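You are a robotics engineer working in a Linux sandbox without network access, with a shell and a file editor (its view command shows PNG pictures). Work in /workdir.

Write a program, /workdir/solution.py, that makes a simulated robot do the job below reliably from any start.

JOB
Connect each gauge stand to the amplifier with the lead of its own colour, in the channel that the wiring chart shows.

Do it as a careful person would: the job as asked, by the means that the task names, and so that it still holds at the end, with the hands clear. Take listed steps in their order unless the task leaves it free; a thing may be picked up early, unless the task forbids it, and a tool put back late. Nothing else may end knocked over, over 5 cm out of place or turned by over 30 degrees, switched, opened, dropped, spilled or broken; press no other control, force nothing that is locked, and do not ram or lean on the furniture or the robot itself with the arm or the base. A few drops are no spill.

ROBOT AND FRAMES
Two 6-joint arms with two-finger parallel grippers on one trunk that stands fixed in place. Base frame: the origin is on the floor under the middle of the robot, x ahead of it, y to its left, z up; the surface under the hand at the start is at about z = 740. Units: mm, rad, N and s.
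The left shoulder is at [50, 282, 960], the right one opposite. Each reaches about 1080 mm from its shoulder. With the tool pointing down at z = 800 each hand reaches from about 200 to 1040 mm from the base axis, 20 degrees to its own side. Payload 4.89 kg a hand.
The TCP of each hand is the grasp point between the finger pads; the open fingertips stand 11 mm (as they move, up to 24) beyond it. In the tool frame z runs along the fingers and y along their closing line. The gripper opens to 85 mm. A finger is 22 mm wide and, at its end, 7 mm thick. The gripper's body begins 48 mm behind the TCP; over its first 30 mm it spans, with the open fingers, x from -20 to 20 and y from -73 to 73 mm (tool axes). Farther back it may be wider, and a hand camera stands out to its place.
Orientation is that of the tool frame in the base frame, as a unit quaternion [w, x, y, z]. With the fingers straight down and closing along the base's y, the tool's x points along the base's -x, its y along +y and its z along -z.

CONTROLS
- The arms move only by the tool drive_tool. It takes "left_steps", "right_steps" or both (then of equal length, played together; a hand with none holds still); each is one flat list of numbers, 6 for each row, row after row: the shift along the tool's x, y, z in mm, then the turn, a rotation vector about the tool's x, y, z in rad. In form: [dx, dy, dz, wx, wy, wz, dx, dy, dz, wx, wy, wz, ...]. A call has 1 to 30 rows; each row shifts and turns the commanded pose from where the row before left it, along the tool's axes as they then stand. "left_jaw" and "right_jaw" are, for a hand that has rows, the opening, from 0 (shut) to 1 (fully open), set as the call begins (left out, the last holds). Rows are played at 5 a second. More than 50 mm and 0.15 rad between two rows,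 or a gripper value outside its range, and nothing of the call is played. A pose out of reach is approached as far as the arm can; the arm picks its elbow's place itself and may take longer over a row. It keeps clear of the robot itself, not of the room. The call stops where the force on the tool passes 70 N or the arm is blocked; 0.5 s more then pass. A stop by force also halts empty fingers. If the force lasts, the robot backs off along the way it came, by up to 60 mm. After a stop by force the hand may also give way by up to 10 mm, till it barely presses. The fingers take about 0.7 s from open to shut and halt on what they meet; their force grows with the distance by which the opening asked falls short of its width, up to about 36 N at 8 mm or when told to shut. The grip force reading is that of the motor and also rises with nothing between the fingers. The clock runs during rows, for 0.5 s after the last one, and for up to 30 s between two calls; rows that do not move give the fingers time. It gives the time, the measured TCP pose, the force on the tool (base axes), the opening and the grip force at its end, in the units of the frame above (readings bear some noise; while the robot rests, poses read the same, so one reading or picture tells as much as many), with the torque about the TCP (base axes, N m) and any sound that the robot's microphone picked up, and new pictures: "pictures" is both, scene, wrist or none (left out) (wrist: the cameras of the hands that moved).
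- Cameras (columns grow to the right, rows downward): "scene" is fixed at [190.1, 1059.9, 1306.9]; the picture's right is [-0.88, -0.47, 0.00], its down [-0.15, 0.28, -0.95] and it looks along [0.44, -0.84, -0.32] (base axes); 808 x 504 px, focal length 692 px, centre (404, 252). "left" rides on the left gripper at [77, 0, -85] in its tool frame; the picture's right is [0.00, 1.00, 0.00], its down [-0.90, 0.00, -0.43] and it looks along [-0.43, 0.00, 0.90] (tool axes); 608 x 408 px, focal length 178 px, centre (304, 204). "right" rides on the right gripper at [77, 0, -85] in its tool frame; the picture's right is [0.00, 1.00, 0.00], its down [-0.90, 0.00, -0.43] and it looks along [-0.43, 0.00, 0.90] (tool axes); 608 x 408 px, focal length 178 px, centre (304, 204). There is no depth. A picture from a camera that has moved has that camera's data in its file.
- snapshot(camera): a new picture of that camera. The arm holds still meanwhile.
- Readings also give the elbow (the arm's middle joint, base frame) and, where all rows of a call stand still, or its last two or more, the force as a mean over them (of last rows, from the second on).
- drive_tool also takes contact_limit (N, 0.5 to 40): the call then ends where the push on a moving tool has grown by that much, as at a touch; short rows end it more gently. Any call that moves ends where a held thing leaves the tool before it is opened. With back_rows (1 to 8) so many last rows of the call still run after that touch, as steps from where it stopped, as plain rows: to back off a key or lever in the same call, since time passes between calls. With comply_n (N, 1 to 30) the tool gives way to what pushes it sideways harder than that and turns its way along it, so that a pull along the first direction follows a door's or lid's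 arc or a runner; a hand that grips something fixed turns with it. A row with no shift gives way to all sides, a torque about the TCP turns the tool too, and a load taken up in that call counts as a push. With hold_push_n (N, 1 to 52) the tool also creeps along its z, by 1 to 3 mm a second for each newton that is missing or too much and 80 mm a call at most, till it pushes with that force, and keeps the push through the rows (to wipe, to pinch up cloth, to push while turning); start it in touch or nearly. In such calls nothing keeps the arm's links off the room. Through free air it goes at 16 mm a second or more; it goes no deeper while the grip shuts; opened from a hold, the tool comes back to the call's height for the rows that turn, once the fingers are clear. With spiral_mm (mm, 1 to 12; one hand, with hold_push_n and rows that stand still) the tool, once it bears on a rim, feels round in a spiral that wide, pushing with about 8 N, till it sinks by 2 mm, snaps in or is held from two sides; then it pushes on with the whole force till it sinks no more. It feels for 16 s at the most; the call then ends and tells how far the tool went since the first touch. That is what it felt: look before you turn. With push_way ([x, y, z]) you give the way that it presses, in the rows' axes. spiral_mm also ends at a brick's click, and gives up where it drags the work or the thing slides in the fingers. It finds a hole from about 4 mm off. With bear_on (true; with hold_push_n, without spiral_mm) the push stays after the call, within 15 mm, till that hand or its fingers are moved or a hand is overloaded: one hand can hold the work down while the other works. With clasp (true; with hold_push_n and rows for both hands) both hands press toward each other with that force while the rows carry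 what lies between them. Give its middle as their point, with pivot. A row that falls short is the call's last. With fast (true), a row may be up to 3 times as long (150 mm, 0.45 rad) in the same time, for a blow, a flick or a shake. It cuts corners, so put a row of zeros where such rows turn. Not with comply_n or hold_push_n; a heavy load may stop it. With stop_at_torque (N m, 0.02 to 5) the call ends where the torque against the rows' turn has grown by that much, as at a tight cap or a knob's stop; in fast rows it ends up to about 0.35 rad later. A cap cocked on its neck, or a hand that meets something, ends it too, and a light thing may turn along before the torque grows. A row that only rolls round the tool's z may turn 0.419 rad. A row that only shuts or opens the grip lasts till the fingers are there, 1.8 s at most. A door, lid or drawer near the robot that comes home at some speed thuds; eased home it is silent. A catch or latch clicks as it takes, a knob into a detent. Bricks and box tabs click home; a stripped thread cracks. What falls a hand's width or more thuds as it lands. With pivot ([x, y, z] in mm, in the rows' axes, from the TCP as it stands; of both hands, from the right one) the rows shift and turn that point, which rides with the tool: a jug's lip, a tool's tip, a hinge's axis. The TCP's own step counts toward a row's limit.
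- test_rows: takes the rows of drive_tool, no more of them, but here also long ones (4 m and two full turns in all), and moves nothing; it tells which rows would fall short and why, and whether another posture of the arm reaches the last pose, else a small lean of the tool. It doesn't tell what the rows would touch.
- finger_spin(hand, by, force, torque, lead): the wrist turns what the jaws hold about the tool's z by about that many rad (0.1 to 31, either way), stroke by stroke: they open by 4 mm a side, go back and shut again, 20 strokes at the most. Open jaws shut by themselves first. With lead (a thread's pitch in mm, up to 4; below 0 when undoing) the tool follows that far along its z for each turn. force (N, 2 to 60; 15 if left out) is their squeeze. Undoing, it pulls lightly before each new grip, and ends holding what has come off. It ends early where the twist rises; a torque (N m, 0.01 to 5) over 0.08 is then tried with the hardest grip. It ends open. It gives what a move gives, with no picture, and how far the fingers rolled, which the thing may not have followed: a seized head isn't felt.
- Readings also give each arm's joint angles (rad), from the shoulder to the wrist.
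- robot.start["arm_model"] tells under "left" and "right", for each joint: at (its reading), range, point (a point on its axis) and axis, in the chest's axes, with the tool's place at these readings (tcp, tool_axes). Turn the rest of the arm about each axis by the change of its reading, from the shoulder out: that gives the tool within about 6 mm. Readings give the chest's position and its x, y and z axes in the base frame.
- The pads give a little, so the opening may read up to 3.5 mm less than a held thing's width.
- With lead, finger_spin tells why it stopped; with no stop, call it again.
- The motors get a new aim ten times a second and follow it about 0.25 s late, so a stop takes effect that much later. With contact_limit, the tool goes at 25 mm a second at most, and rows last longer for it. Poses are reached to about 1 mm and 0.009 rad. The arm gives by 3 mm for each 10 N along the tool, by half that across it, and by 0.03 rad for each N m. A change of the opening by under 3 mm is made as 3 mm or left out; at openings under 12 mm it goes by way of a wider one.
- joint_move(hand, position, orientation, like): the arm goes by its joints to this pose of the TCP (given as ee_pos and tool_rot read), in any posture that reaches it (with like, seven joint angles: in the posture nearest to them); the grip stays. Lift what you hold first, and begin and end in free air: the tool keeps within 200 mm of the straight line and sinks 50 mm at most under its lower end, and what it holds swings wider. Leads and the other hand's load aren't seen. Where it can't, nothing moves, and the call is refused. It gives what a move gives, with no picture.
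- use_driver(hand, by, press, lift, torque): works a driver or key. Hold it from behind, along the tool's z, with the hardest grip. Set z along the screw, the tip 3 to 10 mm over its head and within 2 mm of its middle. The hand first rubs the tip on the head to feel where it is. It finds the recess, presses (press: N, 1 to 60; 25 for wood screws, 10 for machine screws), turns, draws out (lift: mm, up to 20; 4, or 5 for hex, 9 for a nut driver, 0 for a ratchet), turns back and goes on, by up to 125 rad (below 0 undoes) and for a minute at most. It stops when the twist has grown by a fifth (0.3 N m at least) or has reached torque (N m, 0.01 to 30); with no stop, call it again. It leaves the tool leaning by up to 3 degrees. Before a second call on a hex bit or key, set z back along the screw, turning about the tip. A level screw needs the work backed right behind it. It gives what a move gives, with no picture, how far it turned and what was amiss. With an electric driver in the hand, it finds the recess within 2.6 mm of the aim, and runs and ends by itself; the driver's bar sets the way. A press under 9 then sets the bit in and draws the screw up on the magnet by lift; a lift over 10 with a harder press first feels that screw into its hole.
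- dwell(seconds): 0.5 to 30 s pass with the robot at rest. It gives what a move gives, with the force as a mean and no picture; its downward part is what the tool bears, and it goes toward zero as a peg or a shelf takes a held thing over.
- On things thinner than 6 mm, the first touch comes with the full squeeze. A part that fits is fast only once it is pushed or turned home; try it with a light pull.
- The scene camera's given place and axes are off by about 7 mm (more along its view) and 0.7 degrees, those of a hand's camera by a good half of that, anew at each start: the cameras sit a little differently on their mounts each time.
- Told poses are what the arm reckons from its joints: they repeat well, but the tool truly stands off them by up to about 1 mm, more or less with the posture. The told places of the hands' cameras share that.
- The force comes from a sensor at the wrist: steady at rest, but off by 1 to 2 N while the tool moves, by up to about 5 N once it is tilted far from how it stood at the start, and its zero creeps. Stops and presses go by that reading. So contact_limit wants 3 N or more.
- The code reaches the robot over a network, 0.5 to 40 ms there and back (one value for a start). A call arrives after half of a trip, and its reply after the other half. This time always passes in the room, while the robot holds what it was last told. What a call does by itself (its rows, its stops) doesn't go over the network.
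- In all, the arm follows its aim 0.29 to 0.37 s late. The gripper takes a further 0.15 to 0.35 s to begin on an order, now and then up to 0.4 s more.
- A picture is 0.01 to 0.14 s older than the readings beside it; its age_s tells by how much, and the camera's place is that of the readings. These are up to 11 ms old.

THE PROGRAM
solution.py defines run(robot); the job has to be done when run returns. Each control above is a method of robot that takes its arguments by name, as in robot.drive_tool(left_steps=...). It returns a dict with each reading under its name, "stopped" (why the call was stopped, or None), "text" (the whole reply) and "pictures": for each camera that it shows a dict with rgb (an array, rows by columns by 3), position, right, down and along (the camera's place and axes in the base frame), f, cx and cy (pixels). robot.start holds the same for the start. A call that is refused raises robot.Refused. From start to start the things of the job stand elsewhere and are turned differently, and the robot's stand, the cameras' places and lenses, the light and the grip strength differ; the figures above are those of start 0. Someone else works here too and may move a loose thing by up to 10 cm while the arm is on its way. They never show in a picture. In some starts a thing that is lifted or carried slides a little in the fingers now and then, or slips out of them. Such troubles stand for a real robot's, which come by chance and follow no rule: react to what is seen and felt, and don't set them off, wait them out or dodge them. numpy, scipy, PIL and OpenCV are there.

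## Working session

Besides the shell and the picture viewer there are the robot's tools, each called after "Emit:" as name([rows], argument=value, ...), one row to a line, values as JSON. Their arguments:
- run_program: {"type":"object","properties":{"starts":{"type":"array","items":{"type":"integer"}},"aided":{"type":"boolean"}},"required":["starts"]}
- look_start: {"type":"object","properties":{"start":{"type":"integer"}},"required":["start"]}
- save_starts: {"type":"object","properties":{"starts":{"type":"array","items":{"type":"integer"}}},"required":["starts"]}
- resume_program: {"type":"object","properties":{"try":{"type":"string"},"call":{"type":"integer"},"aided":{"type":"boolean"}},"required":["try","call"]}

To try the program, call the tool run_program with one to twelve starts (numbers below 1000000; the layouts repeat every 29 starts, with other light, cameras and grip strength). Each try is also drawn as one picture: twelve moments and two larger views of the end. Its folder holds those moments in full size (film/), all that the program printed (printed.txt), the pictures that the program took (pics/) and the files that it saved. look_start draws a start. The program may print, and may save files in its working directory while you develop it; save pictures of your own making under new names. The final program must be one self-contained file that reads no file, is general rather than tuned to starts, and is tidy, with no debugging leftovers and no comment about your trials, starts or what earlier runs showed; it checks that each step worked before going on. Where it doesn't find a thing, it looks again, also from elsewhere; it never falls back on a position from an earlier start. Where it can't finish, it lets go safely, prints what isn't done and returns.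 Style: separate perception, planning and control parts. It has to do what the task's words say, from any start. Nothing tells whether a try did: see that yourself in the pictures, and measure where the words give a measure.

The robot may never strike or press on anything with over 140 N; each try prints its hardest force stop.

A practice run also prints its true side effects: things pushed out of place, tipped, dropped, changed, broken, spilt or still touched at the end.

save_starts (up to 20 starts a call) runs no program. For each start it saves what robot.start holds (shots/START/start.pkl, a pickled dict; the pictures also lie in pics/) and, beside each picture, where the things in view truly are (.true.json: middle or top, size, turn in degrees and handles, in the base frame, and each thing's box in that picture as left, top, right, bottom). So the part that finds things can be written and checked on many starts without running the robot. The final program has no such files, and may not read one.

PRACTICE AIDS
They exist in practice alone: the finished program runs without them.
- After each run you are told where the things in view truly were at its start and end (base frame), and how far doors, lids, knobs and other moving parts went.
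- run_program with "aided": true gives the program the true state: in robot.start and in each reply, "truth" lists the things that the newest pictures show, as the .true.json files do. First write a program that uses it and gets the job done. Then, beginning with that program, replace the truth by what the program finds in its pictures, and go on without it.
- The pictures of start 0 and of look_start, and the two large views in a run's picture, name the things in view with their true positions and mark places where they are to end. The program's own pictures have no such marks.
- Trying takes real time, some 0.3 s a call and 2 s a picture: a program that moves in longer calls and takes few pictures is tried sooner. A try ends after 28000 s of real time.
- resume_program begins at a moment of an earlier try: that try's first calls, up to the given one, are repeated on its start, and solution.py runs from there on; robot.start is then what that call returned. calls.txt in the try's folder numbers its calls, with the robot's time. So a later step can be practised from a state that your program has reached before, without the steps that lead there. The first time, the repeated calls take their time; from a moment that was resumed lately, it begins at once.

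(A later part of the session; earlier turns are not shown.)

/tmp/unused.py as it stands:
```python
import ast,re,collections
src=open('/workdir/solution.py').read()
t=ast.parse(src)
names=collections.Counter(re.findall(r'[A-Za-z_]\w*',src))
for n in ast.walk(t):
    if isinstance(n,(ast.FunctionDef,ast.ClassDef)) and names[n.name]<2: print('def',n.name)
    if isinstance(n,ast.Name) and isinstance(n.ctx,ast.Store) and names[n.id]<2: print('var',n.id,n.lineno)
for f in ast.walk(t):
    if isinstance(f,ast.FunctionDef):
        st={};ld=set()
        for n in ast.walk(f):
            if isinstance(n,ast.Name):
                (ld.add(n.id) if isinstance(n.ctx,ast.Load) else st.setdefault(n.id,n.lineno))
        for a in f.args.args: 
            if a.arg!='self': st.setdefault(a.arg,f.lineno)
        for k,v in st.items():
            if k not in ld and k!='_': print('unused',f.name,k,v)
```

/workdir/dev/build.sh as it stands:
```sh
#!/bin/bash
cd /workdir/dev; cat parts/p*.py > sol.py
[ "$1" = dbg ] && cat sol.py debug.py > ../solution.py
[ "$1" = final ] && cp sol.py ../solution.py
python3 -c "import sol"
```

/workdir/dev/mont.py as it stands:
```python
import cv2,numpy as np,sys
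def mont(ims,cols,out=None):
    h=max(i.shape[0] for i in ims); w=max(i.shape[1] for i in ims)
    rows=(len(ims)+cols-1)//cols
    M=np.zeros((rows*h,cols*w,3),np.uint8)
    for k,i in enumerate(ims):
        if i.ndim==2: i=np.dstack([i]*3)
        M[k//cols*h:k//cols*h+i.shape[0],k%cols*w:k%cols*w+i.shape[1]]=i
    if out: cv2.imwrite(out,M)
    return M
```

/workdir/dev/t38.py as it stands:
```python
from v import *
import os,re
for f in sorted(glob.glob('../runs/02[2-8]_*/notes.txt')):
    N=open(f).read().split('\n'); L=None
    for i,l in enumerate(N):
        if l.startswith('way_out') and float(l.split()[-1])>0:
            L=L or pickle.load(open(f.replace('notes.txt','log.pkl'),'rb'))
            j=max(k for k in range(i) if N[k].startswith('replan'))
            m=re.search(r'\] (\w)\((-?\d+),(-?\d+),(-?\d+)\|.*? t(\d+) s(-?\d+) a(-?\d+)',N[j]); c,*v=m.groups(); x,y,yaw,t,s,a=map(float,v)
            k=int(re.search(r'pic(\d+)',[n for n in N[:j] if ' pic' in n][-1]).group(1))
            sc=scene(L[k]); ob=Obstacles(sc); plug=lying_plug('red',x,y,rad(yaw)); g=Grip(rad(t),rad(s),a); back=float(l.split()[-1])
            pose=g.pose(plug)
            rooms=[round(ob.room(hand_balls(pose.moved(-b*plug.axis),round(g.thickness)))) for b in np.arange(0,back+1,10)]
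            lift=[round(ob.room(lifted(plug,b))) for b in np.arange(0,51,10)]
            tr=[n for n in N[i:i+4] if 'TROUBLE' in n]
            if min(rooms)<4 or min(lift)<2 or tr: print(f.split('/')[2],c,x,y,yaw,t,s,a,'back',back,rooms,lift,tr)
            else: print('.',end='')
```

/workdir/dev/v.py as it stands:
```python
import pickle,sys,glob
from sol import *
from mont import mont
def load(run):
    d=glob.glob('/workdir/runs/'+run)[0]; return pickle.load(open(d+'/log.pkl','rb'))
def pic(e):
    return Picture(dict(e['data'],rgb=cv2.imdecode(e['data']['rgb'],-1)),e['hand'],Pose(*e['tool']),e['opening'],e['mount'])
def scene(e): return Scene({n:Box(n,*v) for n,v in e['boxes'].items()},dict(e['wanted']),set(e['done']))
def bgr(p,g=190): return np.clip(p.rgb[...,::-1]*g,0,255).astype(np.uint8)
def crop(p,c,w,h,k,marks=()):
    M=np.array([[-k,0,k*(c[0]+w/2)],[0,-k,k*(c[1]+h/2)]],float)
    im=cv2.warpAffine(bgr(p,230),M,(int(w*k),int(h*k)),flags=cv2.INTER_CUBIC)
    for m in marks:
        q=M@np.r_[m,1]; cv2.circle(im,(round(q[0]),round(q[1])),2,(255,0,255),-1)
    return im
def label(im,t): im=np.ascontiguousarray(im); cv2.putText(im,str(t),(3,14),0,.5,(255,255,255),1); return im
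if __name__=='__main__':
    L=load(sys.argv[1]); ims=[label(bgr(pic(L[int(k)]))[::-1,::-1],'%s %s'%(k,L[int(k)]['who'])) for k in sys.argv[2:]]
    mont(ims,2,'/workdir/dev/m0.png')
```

Emit:
run_program(starts=[402,408,292,323,412,413,414,415,416,417,418,419])

```text
start 402: the program ran to its end; ended at 830 s after 390 calls; force stops 0; side effects: none; picture: runs/031_start402/film.png
truly, at the start (base frame, mm): red lead middle [706.0, -181.0, 743.0]; red plug middle [657.0, -34.0, 747.0], turned 16.0 degrees; red plug middle [698.0, -26.0, 747.0], turned 17.0 degrees; blue lead middle [794.0, 331.0, 743.0]; blue plug middle [774.0, 182.0, 747.0], turned -7.0 degrees; blue plug middle [815.0, 175.0, 747.0], turned 169.0 degrees; yellow lead middle [679.0, 296.0, 743.0]; yellow plug middle [680.0, 141.0, 747.0], turned -179.0 degrees; yellow plug middle [721.0, 147.0, 747.0], turned 12.0 degrees; green lead middle [791.0, -117.0, 743.0]; green plug middle [755.0, 28.0, 747.0], turned 22.0 degrees; green plug middle [795.0, 41.0, 747.0], turned -164.0 degrees; gauge stand middle [882.0, 280.0, 834.0], turned -77.0 degrees; gauge stand middle [875.0, -201.0, 834.0], turned -111.0 degrees
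truly, at the end (base frame, mm): red lead middle [722.0, 251.0, 764.0]; red plug middle [836.0, 123.0, 785.0], turned 22.0 degrees; red plug middle [845.0, 389.0, 785.0], turned 101.0 degrees; blue lead middle [693.0, 118.0, 759.0]; blue plug middle [836.0, 23.0, 785.0], turned 93.0 degrees; blue plug middle [819.0, 266.0, 785.0], turned 110.0 degrees; yellow lead middle [718.0, 45.0, 768.0]; yellow plug middle [836.0, 173.0, 785.0], turned 131.0 degrees; yellow plug middle [842.0, -77.0, 785.0], turned 104.0 degrees; green lead middle [697.0, -37.0, 773.0]; green plug middle [836.0, 73.0, 785.0], turned -91.0 degrees; green plug middle [816.0, -179.0, 785.0], turned 61.0 degrees
All four stands are connected.

start 408: the program ran to its end; ended at 809 s after 377 calls; force stops 0; side effects: none; picture: runs/031_start408/film.png
truly, at the start (base frame, mm): red lead middle [632.0, -291.0, 743.0]; red plug middle [624.0, -135.0, 747.0], turned 1.0 degrees; red plug middle [666.0, -139.0, 747.0], turned 1.0 degrees; blue lead middle [775.0, 100.0, 743.0]; blue plug middle [706.0, -40.0, 747.0], turned -13.0 degrees; blue plug middle [745.0, -53.0, 747.0], turned 159.0 degrees; yellow lead middle [727.0, 211.0, 743.0]; yellow plug middle [633.0, 86.0, 747.0], turned 144.0 degrees; yellow plug middle [670.0, 66.0, 747.0], turned -25.0 degrees; green lead middle [730.0, -374.0, 743.0]; green plug middle [702.0, -220.0, 747.0], turned 9.0 degrees; green plug middle [744.0, -219.0, 747.0], turned 180.0 degrees; gauge stand middle [873.0, 77.0, 834.0], turned -80.0 degrees; gauge stand middle [896.0, 228.0, 834.0], turned -74.0 degrees; gauge stand middle [855.0, -406.0, 834.0], turned -79.0 degrees; gauge stand middle [879.0, -281.0, 834.0], turned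 -82.0 degrees
truly, at the end (base frame, mm): red lead middle [694.0, 71.0, 764.0]; red plug middle [778.0, -72.0, 785.0], turned 84.0 degrees; red plug middle [835.0, 210.0, 785.0], turned 106.0 degrees; blue lead middle [654.0, -48.0, 758.0]; blue plug middle [775.0, -172.0, 785.0], turned 128.0 degrees; blue plug middle [810.0, 67.0, 785.0], turned 149.0 degrees; yellow lead middle [681.0, -165.0, 765.0]; yellow plug middle [778.0, -22.0, 785.0], turned 175.0 degrees; yellow plug middle [816.0, -289.0, 785.0], turned 108.0 degrees; green lead middle [660.0, -273.0, 760.0]; green plug middle [776.0, -122.0, 785.0], turned 13.0 degrees; green plug middle [792.0, -418.0, 785.0], turned 95.0 degrees; gauge stand middle [855.0, -406.0, 834.0], turned -79.0 degrees
All four stands are connected.

start 292: the program ran to its end; ended at 802 s after 357 calls; force stops 0; side effects: none; picture: runs/031_start292/film.png
truly, at the start (base frame, mm): red lead middle [632.0, -291.0, 743.0]; red plug middle [624.0, -135.0, 747.0], turned 1.0 degrees; red plug middle [666.0, -139.0, 747.0], turned 1.0 degrees; blue lead middle [775.0, 100.0, 743.0]; blue plug middle [706.0, -40.0, 747.0], turned -13.0 degrees; blue plug middle [745.0, -53.0, 747.0], turned 159.0 degrees; yellow lead middle [727.0, 211.0, 743.0]; yellow plug middle [633.0, 86.0, 747.0], turned 144.0 degrees; yellow plug middle [670.0, 66.0, 747.0], turned -25.0 degrees; green lead middle [730.0, -374.0, 743.0]; green plug middle [702.0, -220.0, 747.0], turned 9.0 degrees; green plug middle [744.0, -219.0, 747.0], turned 180.0 degrees; gauge stand middle [873.0, 77.0, 834.0], turned -80.0 degrees; gauge amplifier middle [841.0, -98.0, 776.0], turned -91.0 degrees; gauge stand middle [879.0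, -281.0, 834.0], turned -82.0 degrees; gauge stand middle [855.0, -406.0, 834.0], turned -79.0 degrees
truly, at the end (base frame, mm): red lead middle [693.0, 71.0, 764.0]; red plug middle [777.0, -72.0, 785.0], turned -72.0 degrees; red plug middle [834.0, 210.0, 785.0], turned 108.0 degrees; blue lead middle [654.0, -48.0, 758.0]; blue plug middle [775.0, -172.0, 785.0], turned -156.0 degrees; blue plug middle [810.0, 66.0, 785.0], turned -89.0 degrees; yellow lead middle [682.0, -165.0, 765.0]; yellow plug middle [779.0, -22.0, 785.0], turned 152.0 degrees; yellow plug middle [817.0, -289.0, 785.0], turned 99.0 degrees; green lead middle [661.0, -274.0, 760.0]; green plug middle [776.0, -122.0, 785.0], turned 67.0 degrees; green plug middle [793.0, -417.0, 785.0], turned 92.0 degrees; gauge stand middle [855.0, -406.0, 834.0], turned -79.0 degrees
All four stands are connected.

start 323: the program ran to its end; ended at 1137 s after 534 calls; force stops 0; side effects: none; picture: runs/031_start323/film.png
truly, at the start (base frame, mm): red lead middle [754.0, -279.0, 743.0]; red plug middle [727.0, -125.0, 747.0], turned 8.0 degrees; red plug middle [769.0, -124.0, 747.0], turned 8.0 degrees; blue lead middle [872.0, 240.0, 743.0]; blue plug middle [809.0, 101.0, 747.0], turned -21.0 degrees; blue plug middle [847.0, 84.0, 747.0], turned 156.0 degrees; yellow lead middle [755.0, 131.0, 743.0]; yellow plug middle [733.0, -23.0, 747.0], turned 173.0 degrees; yellow plug middle [775.0, -23.0, 747.0], turned 4.0 degrees; green lead middle [853.0, -366.0, 743.0]; green plug middle [822.0, -228.0, 747.0], turned 31.0 degrees; green plug middle [860.0, -210.0, 747.0], turned -157.0 degrees; gauge stand middle [928.0, -375.0, 834.0], turned -102.0 degrees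; gauge stand middle [976.0, -247.0, 834.0], turned -95.0 degrees
truly, at the end (base frame, mm): red lead middle [784.0, 125.0, 765.0]; red plug middle [877.0, -22.0, 785.0], turned -26.0 degrees; red plug middle [916.0, 261.0, 785.0], turned 92.0 degrees; blue lead middle [738.0, -15.0, 758.0]; blue plug middle [876.0, -122.0, 785.0], turned -92.0 degrees; blue plug middle [880.0, 108.0, 785.0], turned -83.0 degrees; yellow lead middle [776.0, -109.0, 771.0]; yellow plug middle [878.0, 28.0, 785.0], turned 109.0 degrees; yellow plug middle [912.0, -241.0, 785.0], turned -126.0 degrees; green lead middle [752.0, -205.0, 771.0]; green plug middle [877.0, -72.0, 785.0], turned -92.0 degrees; green plug middle [866.0, -362.0, 785.0], turned -101.0 degrees
Trying again: the blue lead caught on something.
Trying again: the blue lead caught on something.
Trying again: the blue lead caught on something.
Trying again: the blue lead caught on something.
All four stands are connected.

start 412: the program ran to its end; ended at 759 s after 343 calls; force stops 0; side effects: none; picture: runs/031_start412/film.png
truly, at the start (base frame, mm): red lead middle [675.0, -320.0, 743.0]; red plug middle [671.0, -165.0, 747.0], turned -1.0 degrees; red plug middle [713.0, -169.0, 747.0], turned 0.0 degrees; blue lead middle [841.0, 135.0, 743.0]; blue plug middle [775.0, 2.0, 747.0], turned -30.0 degrees; blue plug middle [810.0, -20.0, 747.0], turned 146.0 degrees; yellow lead middle [705.0, 96.0, 743.0]; yellow plug middle [654.0, -51.0, 747.0], turned 162.0 degrees; yellow plug middle [695.0, -60.0, 747.0], turned -7.0 degrees; green lead middle [845.0, -283.0, 743.0]; green plug middle [791.0, -146.0, 747.0], turned 33.0 degrees; green plug middle [828.0, -126.0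, 747.0], turned -153.0 degrees; gauge stand middle [921.0, 69.0, 834.0], turned -92.0 degrees; gauge stand middle [940.0, -396.0, 834.0], turned -97.0 degrees; gauge stand middle [936.0, 223.0, 834.0], turned -80.0 degrees; gauge stand middle [925.0, -285.0, 834.0], turned -93.0 degrees
truly, at the end (base frame, mm): red lead middle [761.0, 66.0, 763.0]; red plug middle [874.0, -73.0, 785.0], turned 76.0 degrees; red plug middle [874.0, 212.0, 785.0], turned 100.0 degrees; blue lead middle [722.0, -60.0, 759.0]; blue plug middle [863.0, -173.0, 785.0], turned -104.0 degrees; blue plug middle [856.0, 71.0, 785.0], turned -94.0 degrees; yellow lead middle [752.0, -141.0, 766.0]; yellow plug middle [880.0, -24.0, 785.0], turned 123.0 degrees; yellow plug middle [861.0, -281.0, 785.0], turned 90.0 degrees; green lead middle [750.0, -249.0, 773.0]; green plug middle [868.0, -123.0, 785.0], turned -98.0 degrees; green plug middle [877.0, -389.0, 785.0], turned 82.0 degrees
All four stands are connected.

start 413: the program ran to its end; ended at 846 s after 391 calls; force stops 0; side effects: none; picture: runs/031_start413/film.png
truly, at the start (base frame, mm): red lead middle [679.0, -354.0, 743.0]; red plug middle [665.0, -198.0, 747.0], turned 175.0 degrees; red plug middle [702.0, -201.0, 747.0], turned 25.0 degrees; blue lead middle [764.0, 74.0, 743.0]; blue plug middle [744.0, -80.0, 747.0], turned 6.0 degrees; blue plug middle [786.0, -80.0, 747.0], turned 178.0 degrees; yellow lead middle [665.0, 156.0, 743.0]; yellow plug middle [665.0, 1.0, 747.0], turned -179.0 degrees; yellow plug middle [707.0, 6.0, 747.0], turned 12.0 degrees; green lead middle [762.0, -332.0, 743.0]; green plug middle [767.0, -178.0, 747.0], turned -4.0 degrees; green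 plug middle [808.0, -181.0, 747.0], turned 160.0 degrees
truly, at the end (base frame, mm): red lead middle [735.0, 59.0, 763.0]; red plug middle [832.0, -83.0, 785.0], turned -72.0 degrees; red plug middle [853.0, 201.0, 785.0], turned 89.0 degrees; blue lead middle [714.0, -57.0, 760.0]; blue plug middle [835.0, -183.0, 785.0], turned -92.0 degrees; blue plug middle [869.0, 60.0, 785.0], turned -88.0 degrees; yellow lead middle [723.0, -162.0, 764.0]; yellow plug middle [829.0, -34.0, 785.0], turned 108.0 degrees; yellow plug middle [862.0, -281.0, 785.0], turned 96.0 degrees; green lead middle [713.0, -271.0, 759.0]; green plug middle [834.0, -134.0, 785.0], turned -84.0 degrees; green plug middle [862.0, -399.0, 785.0], turned -91.0 degrees
All four stands are connected.

start 414: the program ran to its end; ended at 931 s after 416 calls; force stops 0; side effects: none; picture: runs/031_start414/film.png
truly, at the start (base frame, mm): red lead middle [621.0, -274.0, 743.0]; red plug middle [601.0, -120.0, 747.0], turned 5.0 degrees; red plug middle [643.0, -120.0, 747.0], turned 6.0 degrees; blue lead middle [648.0, 186.0, 743.0]; blue plug middle [711.0, 44.0, 747.0], turned 39.0 degrees; blue plug middle [747.0, 66.0, 747.0], turned -150.0 degrees; yellow lead middle [744.0, 67.0, 745.0]; yellow plug middle [707.0, -81.0, 747.0], turned 170.0 degrees; yellow plug middle [749.0, -86.0, 747.0], turned 161.0 degrees; green lead middle [679.0, -376.0, 743.0]; green plug middle [684.0, -220.0, 747.0], turned -3.0 degrees; green plug middle [725.0, -227.0, 747.0], turned 168.0 degrees; gauge stand middle [816.0, -296.0, 834.0], turned -99.0 degrees; gauge stand middle [822.0, 196.0, 834.0], turned -100.0 degrees; gauge stand middle [832.0, -409.0, 834.0],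 turned -99.0 degrees
truly, at the end (base frame, mm): red lead middle [666.0, 62.0, 769.0]; red plug middle [798.0, -76.0, 785.0], turned -84.0 degrees; red plug middle [760.0, 207.0, 785.0], turned 77.0 degrees; blue lead middle [672.0, -53.0, 760.0]; blue plug middle [805.0, -176.0, 785.0], turned -100.0 degrees; blue plug middle [814.0, 74.0, 785.0], turned -161.0 degrees; yellow lead middle [666.0, -144.0, 764.0]; yellow plug middle [794.0, -26.0, 785.0], turned -88.0 degrees; yellow plug middle [754.0, -286.0, 785.0], turned 85.0 degrees; green lead middle [651.0, -250.0, 760.0]; green plug middle [801.0, -126.0, 785.0], turned -85.0 degrees; green plug middle [769.0, -399.0, 785.0], turned -98.0 degrees; gauge stand middle [832.0, -409.0, 834.0], turned -99.0 degrees; gauge stand middle [816.0, -296.0, 834.0], turned -99.0 degrees
All four stands are connected.

start 415: the program ran to its end; ended at 1021 s after 452 calls; force stops 0; side effects: none; picture: runs/031_start415/film.png
truly, at the start (base frame, mm): red lead middle [647.0, -166.0, 743.0]; red plug middle [650.0, -10.0, 747.0], turned -7.0 degrees; red plug middle [692.0, -16.0, 747.0], turned -3.0 degrees; blue lead middle [779.0, 229.0, 743.0]; blue plug middle [750.0, 79.0, 747.0], turned -7.0 degrees; blue plug middle [791.0, 72.0, 747.0], turned 170.0 degrees; yellow lead middle [627.0, 340.0, 734.0]; yellow plug middle [657.0, 189.0, 747.0], turned -159.0 degrees; yellow plug middle [696.0, 203.0, 747.0], turned -160.0 degrees; green lead middle [781.0, -237.0, 743.0]; green plug middle [749.0, -88.0, 747.0], turned 14.0 degrees; green plug middle [791.0, -80.0, 747.0], turned -170.0 degrees; gauge stand middle [877.0, 351.0, 834.0], turned -97.0 degrees; gauge stand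 middle [885.0, 238.0, 834.0], turned -78.0 degrees
truly, at the end (base frame, mm): red lead middle [706.0, 195.0, 773.0]; red plug middle [845.0, 77.0, 785.0], turned -85.0 degrees; red plug middle [813.0, 359.0, 785.0], turned 84.0 degrees; blue lead middle [722.0, 92.0, 772.0]; blue plug middle [849.0, -23.0, 785.0], turned -87.0 degrees; blue plug middle [823.0, 224.0, 785.0], turned -79.0 degrees; yellow lead middle [706.0, 14.0, 773.0]; yellow plug middle [826.0, -137.0, 785.0], turned -97.0 degrees; yellow plug middle [843.0, 127.0, 785.0], turned 55.0 degrees; green lead middle [746.0, -137.0, 764.0]; green plug middle [847.0, 27.0, 785.0], turned -89.0 degrees; green plug middle [817.0, -264.0, 785.0], turned 95.0 degrees; gauge stand middle [877.0, 351.0, 834.0], turned -97.0 degrees
All four stands are connected.

start 416: the program ran to its end; ended at 896 s after 411 calls; force stops 0; side effects: none; picture: runs/031_start416/film.png
truly, at the start (base frame, mm): red lead middle [570.0, -343.0, 731.0]; red plug middle [604.0, -193.0, 747.0], turned -23.0 degrees; red plug middle [643.0, -209.0, 747.0], turned -23.0 degrees; blue lead middle [734.0, 115.0, 743.0]; blue plug middle [703.0, -34.0, 747.0], turned -9.0 degrees; blue plug middle [743.0, -42.0, 747.0], turned 168.0 degrees; yellow lead middle [642.0, 138.0, 743.0]; yellow plug middle [607.0, -13.0, 747.0], turned 168.0 degrees; yellow plug middle [649.0, -18.0, 747.0], turned -1.0 degrees; green lead middle [725.0, -390.0, 743.0]; green plug middle [713.0, -235.0, 747.0], turned 3.0 degrees; green plug middle [755.0, -238.0, 747.0], turned 174.0 degrees; gauge stand middle [852.0, -275.0, 834.0], turned -93.0 degrees; gauge stand middle [835.0, 210.0, 834.0], turned -86.0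 degrees; gauge stand middle [830.0, 61.0, 834.0], turned -91.0 degrees; gauge amplifier middle [844.0, -105.0, 776.0], turned -91.0 degrees
truly, at the end (base frame, mm): red lead middle [654.0, 62.0, 767.0]; red plug middle [780.0, -79.0, 785.0], turned -93.0 degrees; red plug middle [771.0, 205.0, 785.0], turned 93.0 degrees; blue lead middle [635.0, -65.0, 757.0]; blue plug middle [779.0, -179.0, 785.0], turned -107.0 degrees; blue plug middle [767.0, 61.0, 785.0], turned -99.0 degrees; yellow lead middle [662.0, -150.0, 764.0]; yellow plug middle [781.0, -29.0, 785.0], turned 122.0 degrees; yellow plug middle [788.0, -272.0, 785.0], turned 89.0 degrees; green lead middle [703.0, -272.0, 760.0]; green plug middle [781.0, -129.0, 785.0], turned -89.0 degrees; green plug middle [887.0, -372.0, 785.0], turned 76.0 degrees
All four stands are connected.

start 417: the program ran to its end; ended at 912 s after 431 calls; force stops 0; side effects: none; picture: runs/031_start417/film.png
truly, at the start (base frame, mm): red lead middle [693.0, -264.0, 743.0]; red plug middle [657.0, -113.0, 747.0], turned 11.0 degrees; red plug middle [698.0, -108.0, 747.0], turned 12.0 degrees; blue lead middle [761.0, 164.0, 743.0]; blue plug middle [749.0, 8.0, 747.0], turned 9.0 degrees; blue plug middle [790.0, 11.0, 747.0], turned -179.0 degrees; yellow lead middle [685.0, 242.0, 743.0]; yellow plug middle [668.0, 88.0, 747.0], turned 175.0 degrees; yellow plug middle [711.0, 89.0, 747.0], turned 6.0 degrees; green lead middle [761.0, -268.0, 743.0]; green plug middle [735.0, -114.0, 747.0], turned 8.0 degrees; green plug middle [777.0, -113.0, 747.0], turned 179.0 degrees; gauge stand middle [867.0, 140.0, 834.0], turned -90.0 degrees; gauge stand middle [958.0, 259.0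, 834.0], turned -83.0 degrees
truly, at the end (base frame, mm): red lead middle [743.0, 135.0, 772.0]; red plug middle [828.0, -4.0, 785.0], turned -94.0 degrees; red plug middle [895.0, 252.0, 785.0], turned 120.0 degrees; blue lead middle [674.0, 31.0, 764.0]; blue plug middle [818.0, -104.0, 785.0], turned -94.0 degrees; blue plug middle [804.0, 140.0, 785.0], turned -93.0 degrees; yellow lead middle [731.0, -85.0, 772.0]; yellow plug middle [833.0, 45.0, 785.0], turned -180.0 degrees; yellow plug middle [870.0, -213.0, 785.0], turned 86.0 degrees; green lead middle [773.0, -183.0, 764.0]; green plug middle [923.0, -310.0, 785.0], turned 57.0 degrees; green plug middle [824.0, -54.0, 785.0], turned 84.0 degrees
Trying again: the green lead caught on something.
All four stands are connected.

start 418: the program ran to its end; ended at 1023 s after 466 calls; force stops 0; side effects: none; picture: runs/031_start418/film.png
truly, at the start (base frame, mm): red lead middle [742.0, -208.0, 746.0]; red plug middle [665.0, -75.0, 747.0], turned 25.0 degrees; red plug middle [704.0, -59.0, 747.0], turned 26.0 degrees; blue lead middle [790.0, 237.0, 743.0]; blue plug middle [760.0, 85.0, 747.0], turned -2.0 degrees; blue plug middle [801.0, 81.0, 747.0], turned 173.0 degrees; yellow lead middle [721.0, 258.0, 743.0]; yellow plug middle [681.0, 107.0, 747.0], turned 166.0 degrees; yellow plug middle [722.0, 102.0, 747.0], turned -3.0 degrees; green lead middle [740.0, -352.0, 743.0]; green plug middle [769.0, -200.0, 747.0], turned -14.0 degrees; green plug middle [809.0, -213.0, 747.0], turned 159.0 degrees; gauge stand middle [879.0, 266.0, 834.0], turned -92.0 degrees
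truly, at the end (base frame, mm): red lead middle [704.0, 118.0, 772.0]; red plug middle [822.0, -25.0, 785.0], turned 85.0 degrees; red plug middle [814.0, 268.0, 785.0], turned 89.0 degrees; blue lead middle [717.0, 26.0, 758.0]; blue plug middle [823.0, -125.0, 785.0], turned -116.0 degrees; blue plug middle [871.0, 138.0, 785.0], turned -114.0 degrees; yellow lead middle [728.0, -111.0, 765.0]; yellow plug middle [823.0, 25.0, 785.0], turned -150.0 degrees; yellow plug middle [869.0, -238.0, 785.0], turned 83.0 degrees; green lead middle [706.0, -217.0, 759.0]; green plug middle [822.0, -75.0, 785.0], turned -70.0 degrees; green plug middle [848.0, -367.0, 785.0], turned 40.0 degrees
All four stands are connected.

start 419: the program ran to its end; ended at 800 s after 353 calls; force stops 0; side effects: none; picture: runs/031_start419/film.png
truly, at the start (base frame, mm): red lead middle [655.0, -173.0, 743.0]; red plug middle [611.0, -22.0, 747.0], turned -171.0 degrees; red plug middle [652.0, -20.0, 747.0], turned -170.0 degrees; blue lead middle [697.0, 178.0, 743.0]; blue plug middle [699.0, 22.0, 747.0], turned 14.0 degrees; blue plug middle [740.0, 28.0, 747.0], turned -174.0 degrees; yellow lead middle [615.0, 237.0, 743.0]; yellow plug middle [607.0, 81.0, 747.0], turned 178.0 degrees; yellow plug middle [649.0, 85.0, 747.0], turned 9.0 degrees; green lead middle [654.0, -263.0, 744.0]; green plug middle [695.0, -111.0, 747.0], turned -39.0 degrees; green plug middle [735.0, -133.0, 747.0], turned 164.0 degrees; gauge stand middle [838.0, -175.0, 834.0], turned -97.0 degrees
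truly, at the end (base frame, mm): red lead middle [666.0, 168.0, 768.0]; red plug middle [795.0, 27.0, 785.0], turned -53.0 degrees; red plug middle [787.0, 314.0, 785.0], turned 71.0 degrees; blue lead middle [656.0, 39.0, 759.0]; blue plug middle [809.0, -72.0, 785.0], turned 128.0 degrees; blue plug middle [773.0, 181.0, 785.0], turned -99.0 degrees; yellow lead middle [657.0, -43.0, 762.0]; yellow plug middle [787.0, 76.0, 785.0], turned 128.0 degrees; yellow plug middle [775.0, -168.0, 785.0], turned 92.0 degrees; green lead middle [704.0, -166.0, 761.0]; green plug middle [833.0, -305.0, 785.0], turned -106.0 degrees; green plug middle [801.0, -23.0, 785.0], turned -48.0 degrees; gauge stand middle [850.0, 300.0, 834.0], turned -102.0 degrees
All four stands are connected.
```

```bash
cd /workdir/runs; for s in 323 417; do echo == $s; grep -n "TROUBLE" -B4 031_start$s/notes.txt | cut -c1-170; grep -n "^replan\|^way_out\|TROUBLE" 031_start$s/notes.txt | cut -c1-130; done; grep -c "thud" 031_*/notes.txt; cd ../dev; sed -i "s/02\[2-8\]_/031_/" t38.py; python t38.py
```

```text
== 323
271-   #180 t363.8 rt570 pick L[832.3, 100.1, 768.0] F[0.5, -0.1, 0.1] w34.7 e1.0/0.004  
272-   #181 t365.2 rt573 pick L[832.8, 100.9, 768.8] F[1.6, 2.0, 0.6] w13.7 e2.0/0.006  
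273-way_out [0.0s] 10
274-   #182 t366.4 rt577 carry L[834.8, 101.0, 768.6] F[-2.6, 3.1, -0.8] w13.7 e1.4/0.006  stopped in row 2 (left hand): the force on the tool changed by as much as was a
275:TROUBLE the blue lead caught on something
276-   #183 t369.7 rt589 put_aside/lay_down/carry_to/carry L[834.3, 101.5, 778.9] F[-2.6, 0.7, -0.0] w13.7 e1.1/0.008  stopped in row 1 (left hand): the force on the tool
277:TROUBLE the blue lead caught on something
--
295-   #197 t400.3 rt622 pick L[833.8, 99.6, 767.0] F[0.0, 0.1, -0.5] w35.6 e0.9/0.007  
296-   #198 t401.8 rt624 pick L[833.9, 99.8, 767.1] F[0.5, 1.0, -0.1] w14.0 e0.8/0.008  
297-way_out [0.0s] 0
298-   #199 t403.4 rt629 lay_down/carry_to/carry L[833.0, 100.0, 781.8] F[-3.1, 2.0, -1.1] w14.0 e1.7/0.008  stopped in row 2 (left hand): the force on the tool changed b
299:TROUBLE the blue lead caught on something
300-   #200 t406.7 rt641 put_aside/lay_down/carry_to/carry L[831.1, 98.8, 788.7] F[-4.1, 0.0, -0.8] w14.0 e3.6/0.009  stopped in row 2 (left hand): the force on the tool 
301:TROUBLE the blue lead caught on something
--
322-   #216 t441.7 rt688 pick L[780.7, 93.2, 766.6] F[0.6, -0.2, -0.3] w19.6 e1.5/0.008  
323-   #217 t443.1 rt692 pick L[780.6, 93.2, 766.6] F[0.6, -0.2, -0.4] w3.2 e1.6/0.010  
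324-way_out [0.0s] 120
325-   #218 t444.4 rt695 carry L[777.4, 93.2, 768.4] F[2.0, 0.1, 0.1] w3.2 e1.4/0.005  stopped in row 1 (left hand): the force on the tool changed by as much as was asked
326:TROUBLE the blue lead caught on something
327-   #219 t449.1 rt712 put_aside/lay_down/carry_to/carry L[780.5, 94.8, 806.3] F[6.0, 0.6, -2.6] w3.2 e3.5/0.013  stopped in row 3 (left hand): the force on the tool ch
328:TROUBLE the blue lead caught on something
--
346-   #233 t481.3 rt752 pick L[782.5, 95.1, 767.1] F[0.3, 0.1, 0.2] w19.6 e0.9/0.009  
347-   #234 t482.6 rt756 pick L[782.4, 95.1, 767.0] F[0.4, 0.0, 0.1] w3.2 e1.0/0.009  
348-way_out [0.0s] 120
349-   #235 t485.8 rt765 carry L[728.4, 92.7, 768.1] F[-1.2, 0.1, -0.1] w3.2 e0.8/0.008  stopped in row 3 (left hand): the force on the tool changed by as much as was ask
350:TROUBLE the blue lead caught on something
351-   #236 t490.7 rt781 put_aside/lay_down/carry_to/carry L[732.2, 93.4, 814.0] F[3.6, 1.1, -2.0] w3.2 e4.0/0.010  stopped in row 4 (left hand): the force on the tool ch
352:TROUBLE the blue lead caught on something
62:replan [0.0s] g(864,-218,114|1.07)->g1 R t20 s-34 a7 o46 c59
69:way_out [0.0s] 0
148:replan [0.0s] g(787,-235,62|1.07)->a3 R t20 s0 a0 o29 c0
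155:way_out [0.0s] 0
198:replan [1.5s] b(852,96,-114|1.00)->b1 R t28 s165 a0 o35 c161 RELAYb(772,140,-114|0.00)
203:way_out [0.0s] 0
220:replan [0.0s] b(767,130,-134|1.08)->b1 L t20 s0 a0 o29 c0
227:way_out [0.0s] 0
268:replan [1.7s] b(839,99,-170|0.83)->a4 L t20 s165 a0 o35 c155 RELAYb(748,20,-110|0.00)
273:way_out [0.0s] 10
275:TROUBLE the blue lead caught on something
277:TROUBLE the blue lead caught on something
292:replan [1.9s] b(842,99,9|0.88)->a4 L t20 s-15 a0 o35 c142 RELAYb(796,60,9|0.00)
297:way_out [0.0s] 0
299:TROUBLE the blue lead caught on something
301:TROUBLE the blue lead caught on something
315:replan [1.6s] b(849,97,2|1.00)->a4 L t20 s0 a-60 o20 c186 RELAYb(796,60,2|0.00)
319:replan [2.4s] b(849,99,4|0.98)->a4 L t20 s0 a-60 o20 c186 RELAYb(796,60,4|0.00)
324:way_out [0.0s] 120
326:TROUBLE the blue lead caught on something
328:TROUBLE the blue lead caught on something
343:replan [1.8s] b(853,98,2|0.95)->a4 L t28 s0 a-60 o20 c192 RELAYb(796,0,2|0.00)
348:way_out [0.0s] 120
350:TROUBLE the blue lead caught on something
352:TROUBLE the blue lead caught on something
385:replan [1.6s] b(837,92,13|1.05)->a4 L t20 s0 a-42 o20 c166 RELAYb(784,40,13|0.00)
390:way_out [0.0s] 100
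405:replan [0.0s] b(794,29,-1|1.08)->a4 R t20 s0 a0 o29 c0
412:way_out [0.0s] 0
492:replan [0.0s] y(762,426,-99|1.03)->a1 L t20 s0 a0 o29 c0
499:way_out [0.0s] 0
577:replan [2.6s] y(858,352,44|1.07)->y1 L t20 s0 a0 o29 c120 RELAYy(808,220,44|0.00)
582:way_out [0.0s] 0
597:replan [0.1s] y(809,220,44|1.07)->y1 R t20 s0 a0 o29 c0
604:way_out [0.0s] 0
644:replan [0.0s] r(750,-525,102|1.08)->a2 R t20 s0 a0 o29 c0
651:way_out [0.0s] 0
743:replan [1.6s] r(825,-387,-61|0.88)->r1 R t28 s-180 a38 o21 c180 RELAYr(724,-320,-61|0.00)
748:way_out [0.0s] 0
763:replan [0.1s] r(724,-326,-64|1.07)->r1 L t28 s0 a0 o29 c6
770:way_out [0.0s] 0
== 417
64-see_held [0.1s] [-2.0, 0.1, 0.0, -0.3]
65-way_out [0.0s] 0
66-   #53 t141.8 rt251 line_up/carry_to/carry R[856.5, -268.6, 828.9] F[0.5, 0.4, 0.4] w13.9 e1.1/0.005  
67-   #54 t143.5 rt255 line_up/carry_to/carry R[855.8, -268.8, 808.9] F[0.2, 0.2, -0.2] w13.9 e1.0/0.006  stopped in row 2 (right hand): the force on the tool changed by 
68:TROUBLE the green lead caught on something
58:replan [0.1s] g(777,-119,92|1.05)->g1 R t35 s0 a-6 o29 c25 lean27
65:way_out [0.0s] 0
68:TROUBLE the green lead caught on something
84:replan [0.0s] g(734,-124,70|1.08)->g1 R t20 s0 a0 o29 c0 lean27
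91:way_out [0.0s] 0
174:replan [0.0s] g(850,-314,-20|1.03)->a3 R t20 s0 a0 o29 c0
181:way_out [0.0s] 0
224:replan [0.0s] b(790,19,-86|1.08)->b1 L t20 s15 a0 o35 c22
231:way_out [0.0s] 0
302:replan [0.0s] b(727,15,-85|1.07)->a4 L t20 s0 a0 o29 c0
309:way_out [0.0s] 0
390:replan [0.0s] y(705,424,-101|1.03)->a1 L t20 s0 a0 o29 c0
397:way_out [0.0s] 0
479:replan [2.1s] y(808,348,39|1.06)->y1 L t20 s0 a0 o29 c120 RELAYy(784,280,39|0.00)
484:way_out [0.0s] 0
499:replan [0.1s] y(784,280,39|1.06)->y1 R t28 s0 a0 o29 c6
506:way_out [0.0s] 0
550:replan [0.0s] r(699,-527,102|1.09)->a2 R t20 s0 a0 o29 c0
554:replan [0.1s] r(698,-526,102|1.08)->a2 R t20 s0 a0 o29 c0
561:way_out [0.0s] 0
604:replan [1.8s] r(772,-368,-64|1.07)->r1 R t20 s0 a0 o29 c120 RELAYr(772,-280,-64|0.00)
609:way_out [0.0s] 0
624:replan [0.1s] r(774,-281,-65|1.05)->r1 L t28 s0 a0 o29 c6
632:way_out [0.0s] 0
031_start292/notes.txt:0
031_start323/notes.txt:0
031_start402/notes.txt:0
031_start408/notes.txt:0
031_start412/notes.txt:0
031_start413/notes.txt:0
031_start414/notes.txt:0
031_start415/notes.txt:0
031_start416/notes.txt:0
031_start417/notes.txt:0
031_start418/notes.txt:0
031_start419/notes.txt:0
031_start323 b 839.0 99.0 -170.0 20.0 165.0 0.0 back 10.0 [-4, -3] [-2, -6, -6, -6, -7, -7] ['TROUBLE the blue lead caught on something']
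031_start323 b 849.0 99.0 4.0 20.0 0.0 -60.0 back 120.0 [22, 32, 42, 51, 61, 71, 80, 90, 99, 109, 119, 128, 138] [-3, -2, -2, -2, -2, 1] ['TROUBLE the blue lead caught on something']
031_start323 b 853.0 98.0 2.0 28.0 0.0 -60.0 back 120.0 [21, 30, 39, 49, 57, 67, 76, 85, 95, 105, 114, 124, 134] [-3, -1, -2, -1, -2, -1] ['TROUBLE the blue lead caught on something']
.
```

```bash
cd /workdir/dev; grep -n " pic" ../runs/031_start323/notes.txt | sed -n 26,52p | cut -c1-80; python v.py 031_start323 28 31 36 38 41 45
```

```text
67:   #56 pic21 right pick
71:   #58 pic22 right line_up
139:   #97 pic23 left look_over_bench/look_from
140:   #98 pic24 right look_over_bench/look_from
147:   #102 pic25 right approach/look_closely
149:   #103 t215.8 rt341 pick/go R[783.6, -241.6, 821.5] F[-0.7, -0.7, 1.3] w29.
150:   #104 t218.1 rt342 pick R[783.2, -241.7, 785.5] F[-0.3, -0.3, 1.3] w29.5 e
151:   #105 t220.3 rt344 pick R[783.2, -242.1, 766.9] F[-0.5, 0.0, 1.4] w29.5 e0
152:   #106 t221.6 rt345 pick R[783.2, -242.1, 766.9] F[-0.5, -0.1, 1.5] w14.0 e
153:   #107 pic26 right pick
157:   #109 pic27 right line_up
190:   #127 pic28 left look_over_bench/look_from
191:   #128 pic29 right look_over_bench/look_from
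197:   #131 pic30 right approach/look_closely
199:   #132 t273.2 rt436 pick/go R[844.9, 88.0, 821.3] F[0.1, -0.7, 1.0] w34.7 e
200:   #133 t275.5 rt438 pick R[845.1, 87.9, 785.3] F[0.0, -0.4, 0.9] w34.7 e1.4
201:   #134 t277.7 rt439 pick R[844.9, 87.7, 766.7] F[0.3, 0.1, 1.1] w34.7 e1.5/
202:   #135 t279.1 rt441 pick R[844.9, 87.7, 766.8] F[0.4, 0.1, 1.3] w14.0 e1.5/
212:   #144 pic31 left look_over_bench/look_from
213:   #145 pic32 right look_over_bench/look_from
219:   #148 pic33 left approach/look_closely
221:   #149 t309.3 rt484 pick/go L[772.0, 134.5, 823.2] F[2.0, 0.3, 0.2] w28.8 e
222:   #150 t311.5 rt486 pick L[772.9, 135.4, 786.5] F[1.2, -0.7, 0.0] w28.8 e0.
223:   #151 t313.8 rt487 pick L[772.5, 135.1, 767.5] F[1.8, 0.2, -0.1] w28.8 e0.
224:   #152 t315.0 rt488 pick L[772.5, 135.1, 767.5] F[1.9, 0.5, -0.2] w14.0 e0.
225:   #153 pic34 left pick
229:   #155 pic35 left line_up
```

View /workdir/dev/m0.png

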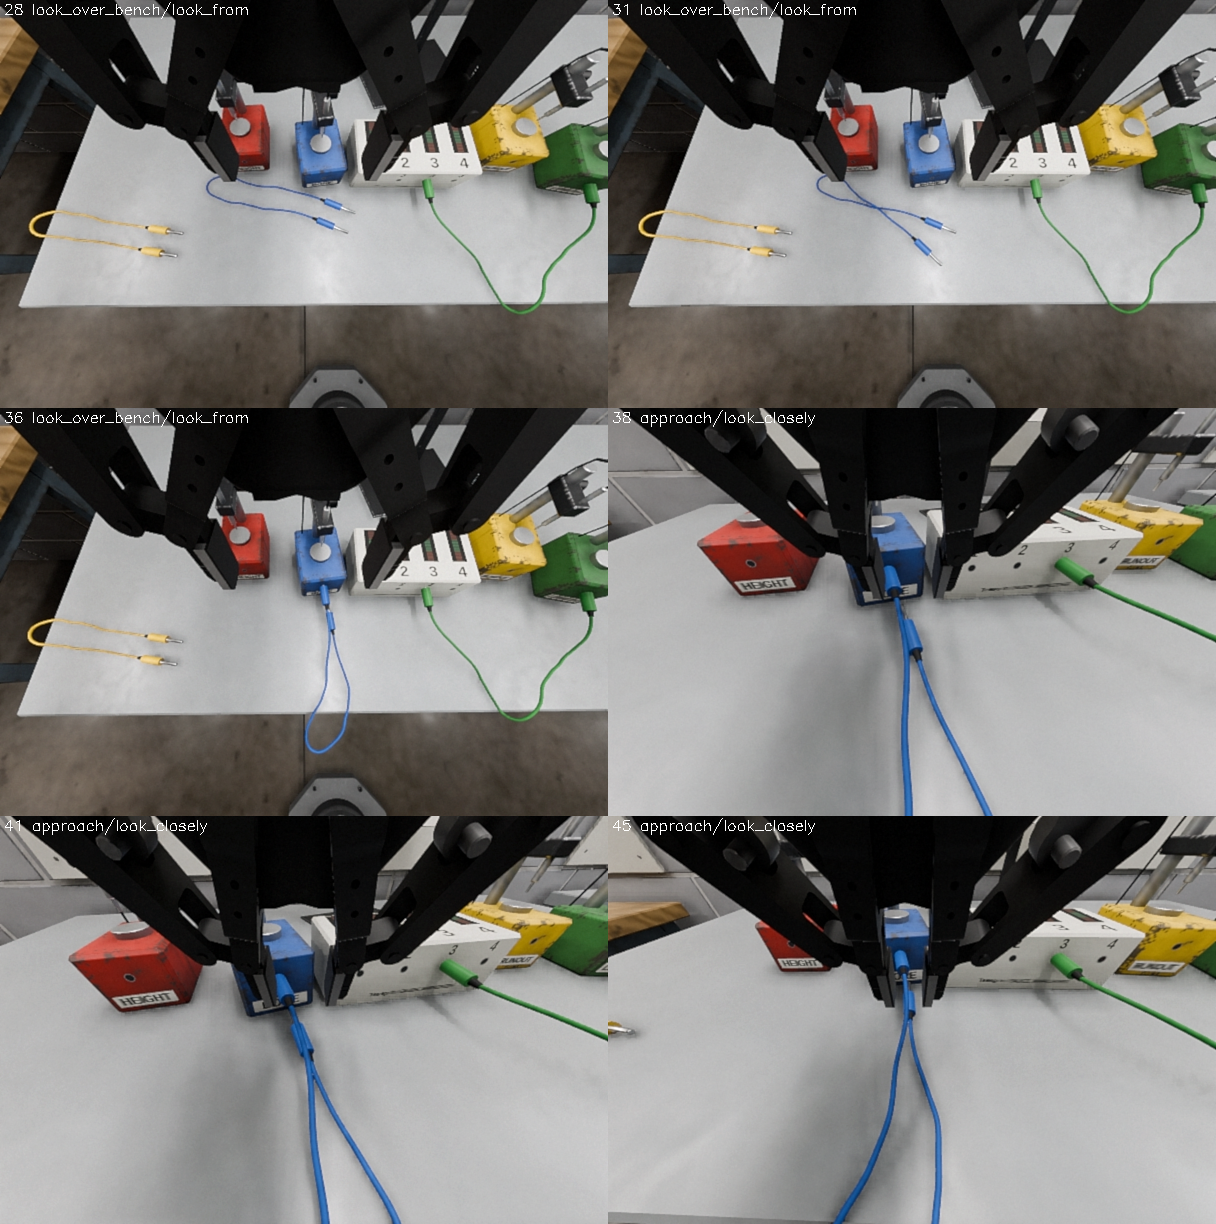

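```bash
cd /workdir/dev; ./build.sh final; cp -r parts parts_v32; cd ..; python /tmp/unused.py; awk 'length>120' solution.py | wc -l; grep -c "open(\|pickle\|truth" solution.py; tail -8 solution.py; md5sum solution.py
```

```text
0
0

def run(robot):
    job = Job(robot)
    try:
        job.work()
    except (Trouble, robot.Refused) as trouble:
        print(f"Stopped: {trouble}.")
    job.report()
f741459a9d8edae1805f85bba2b64a4a  solution.py
```

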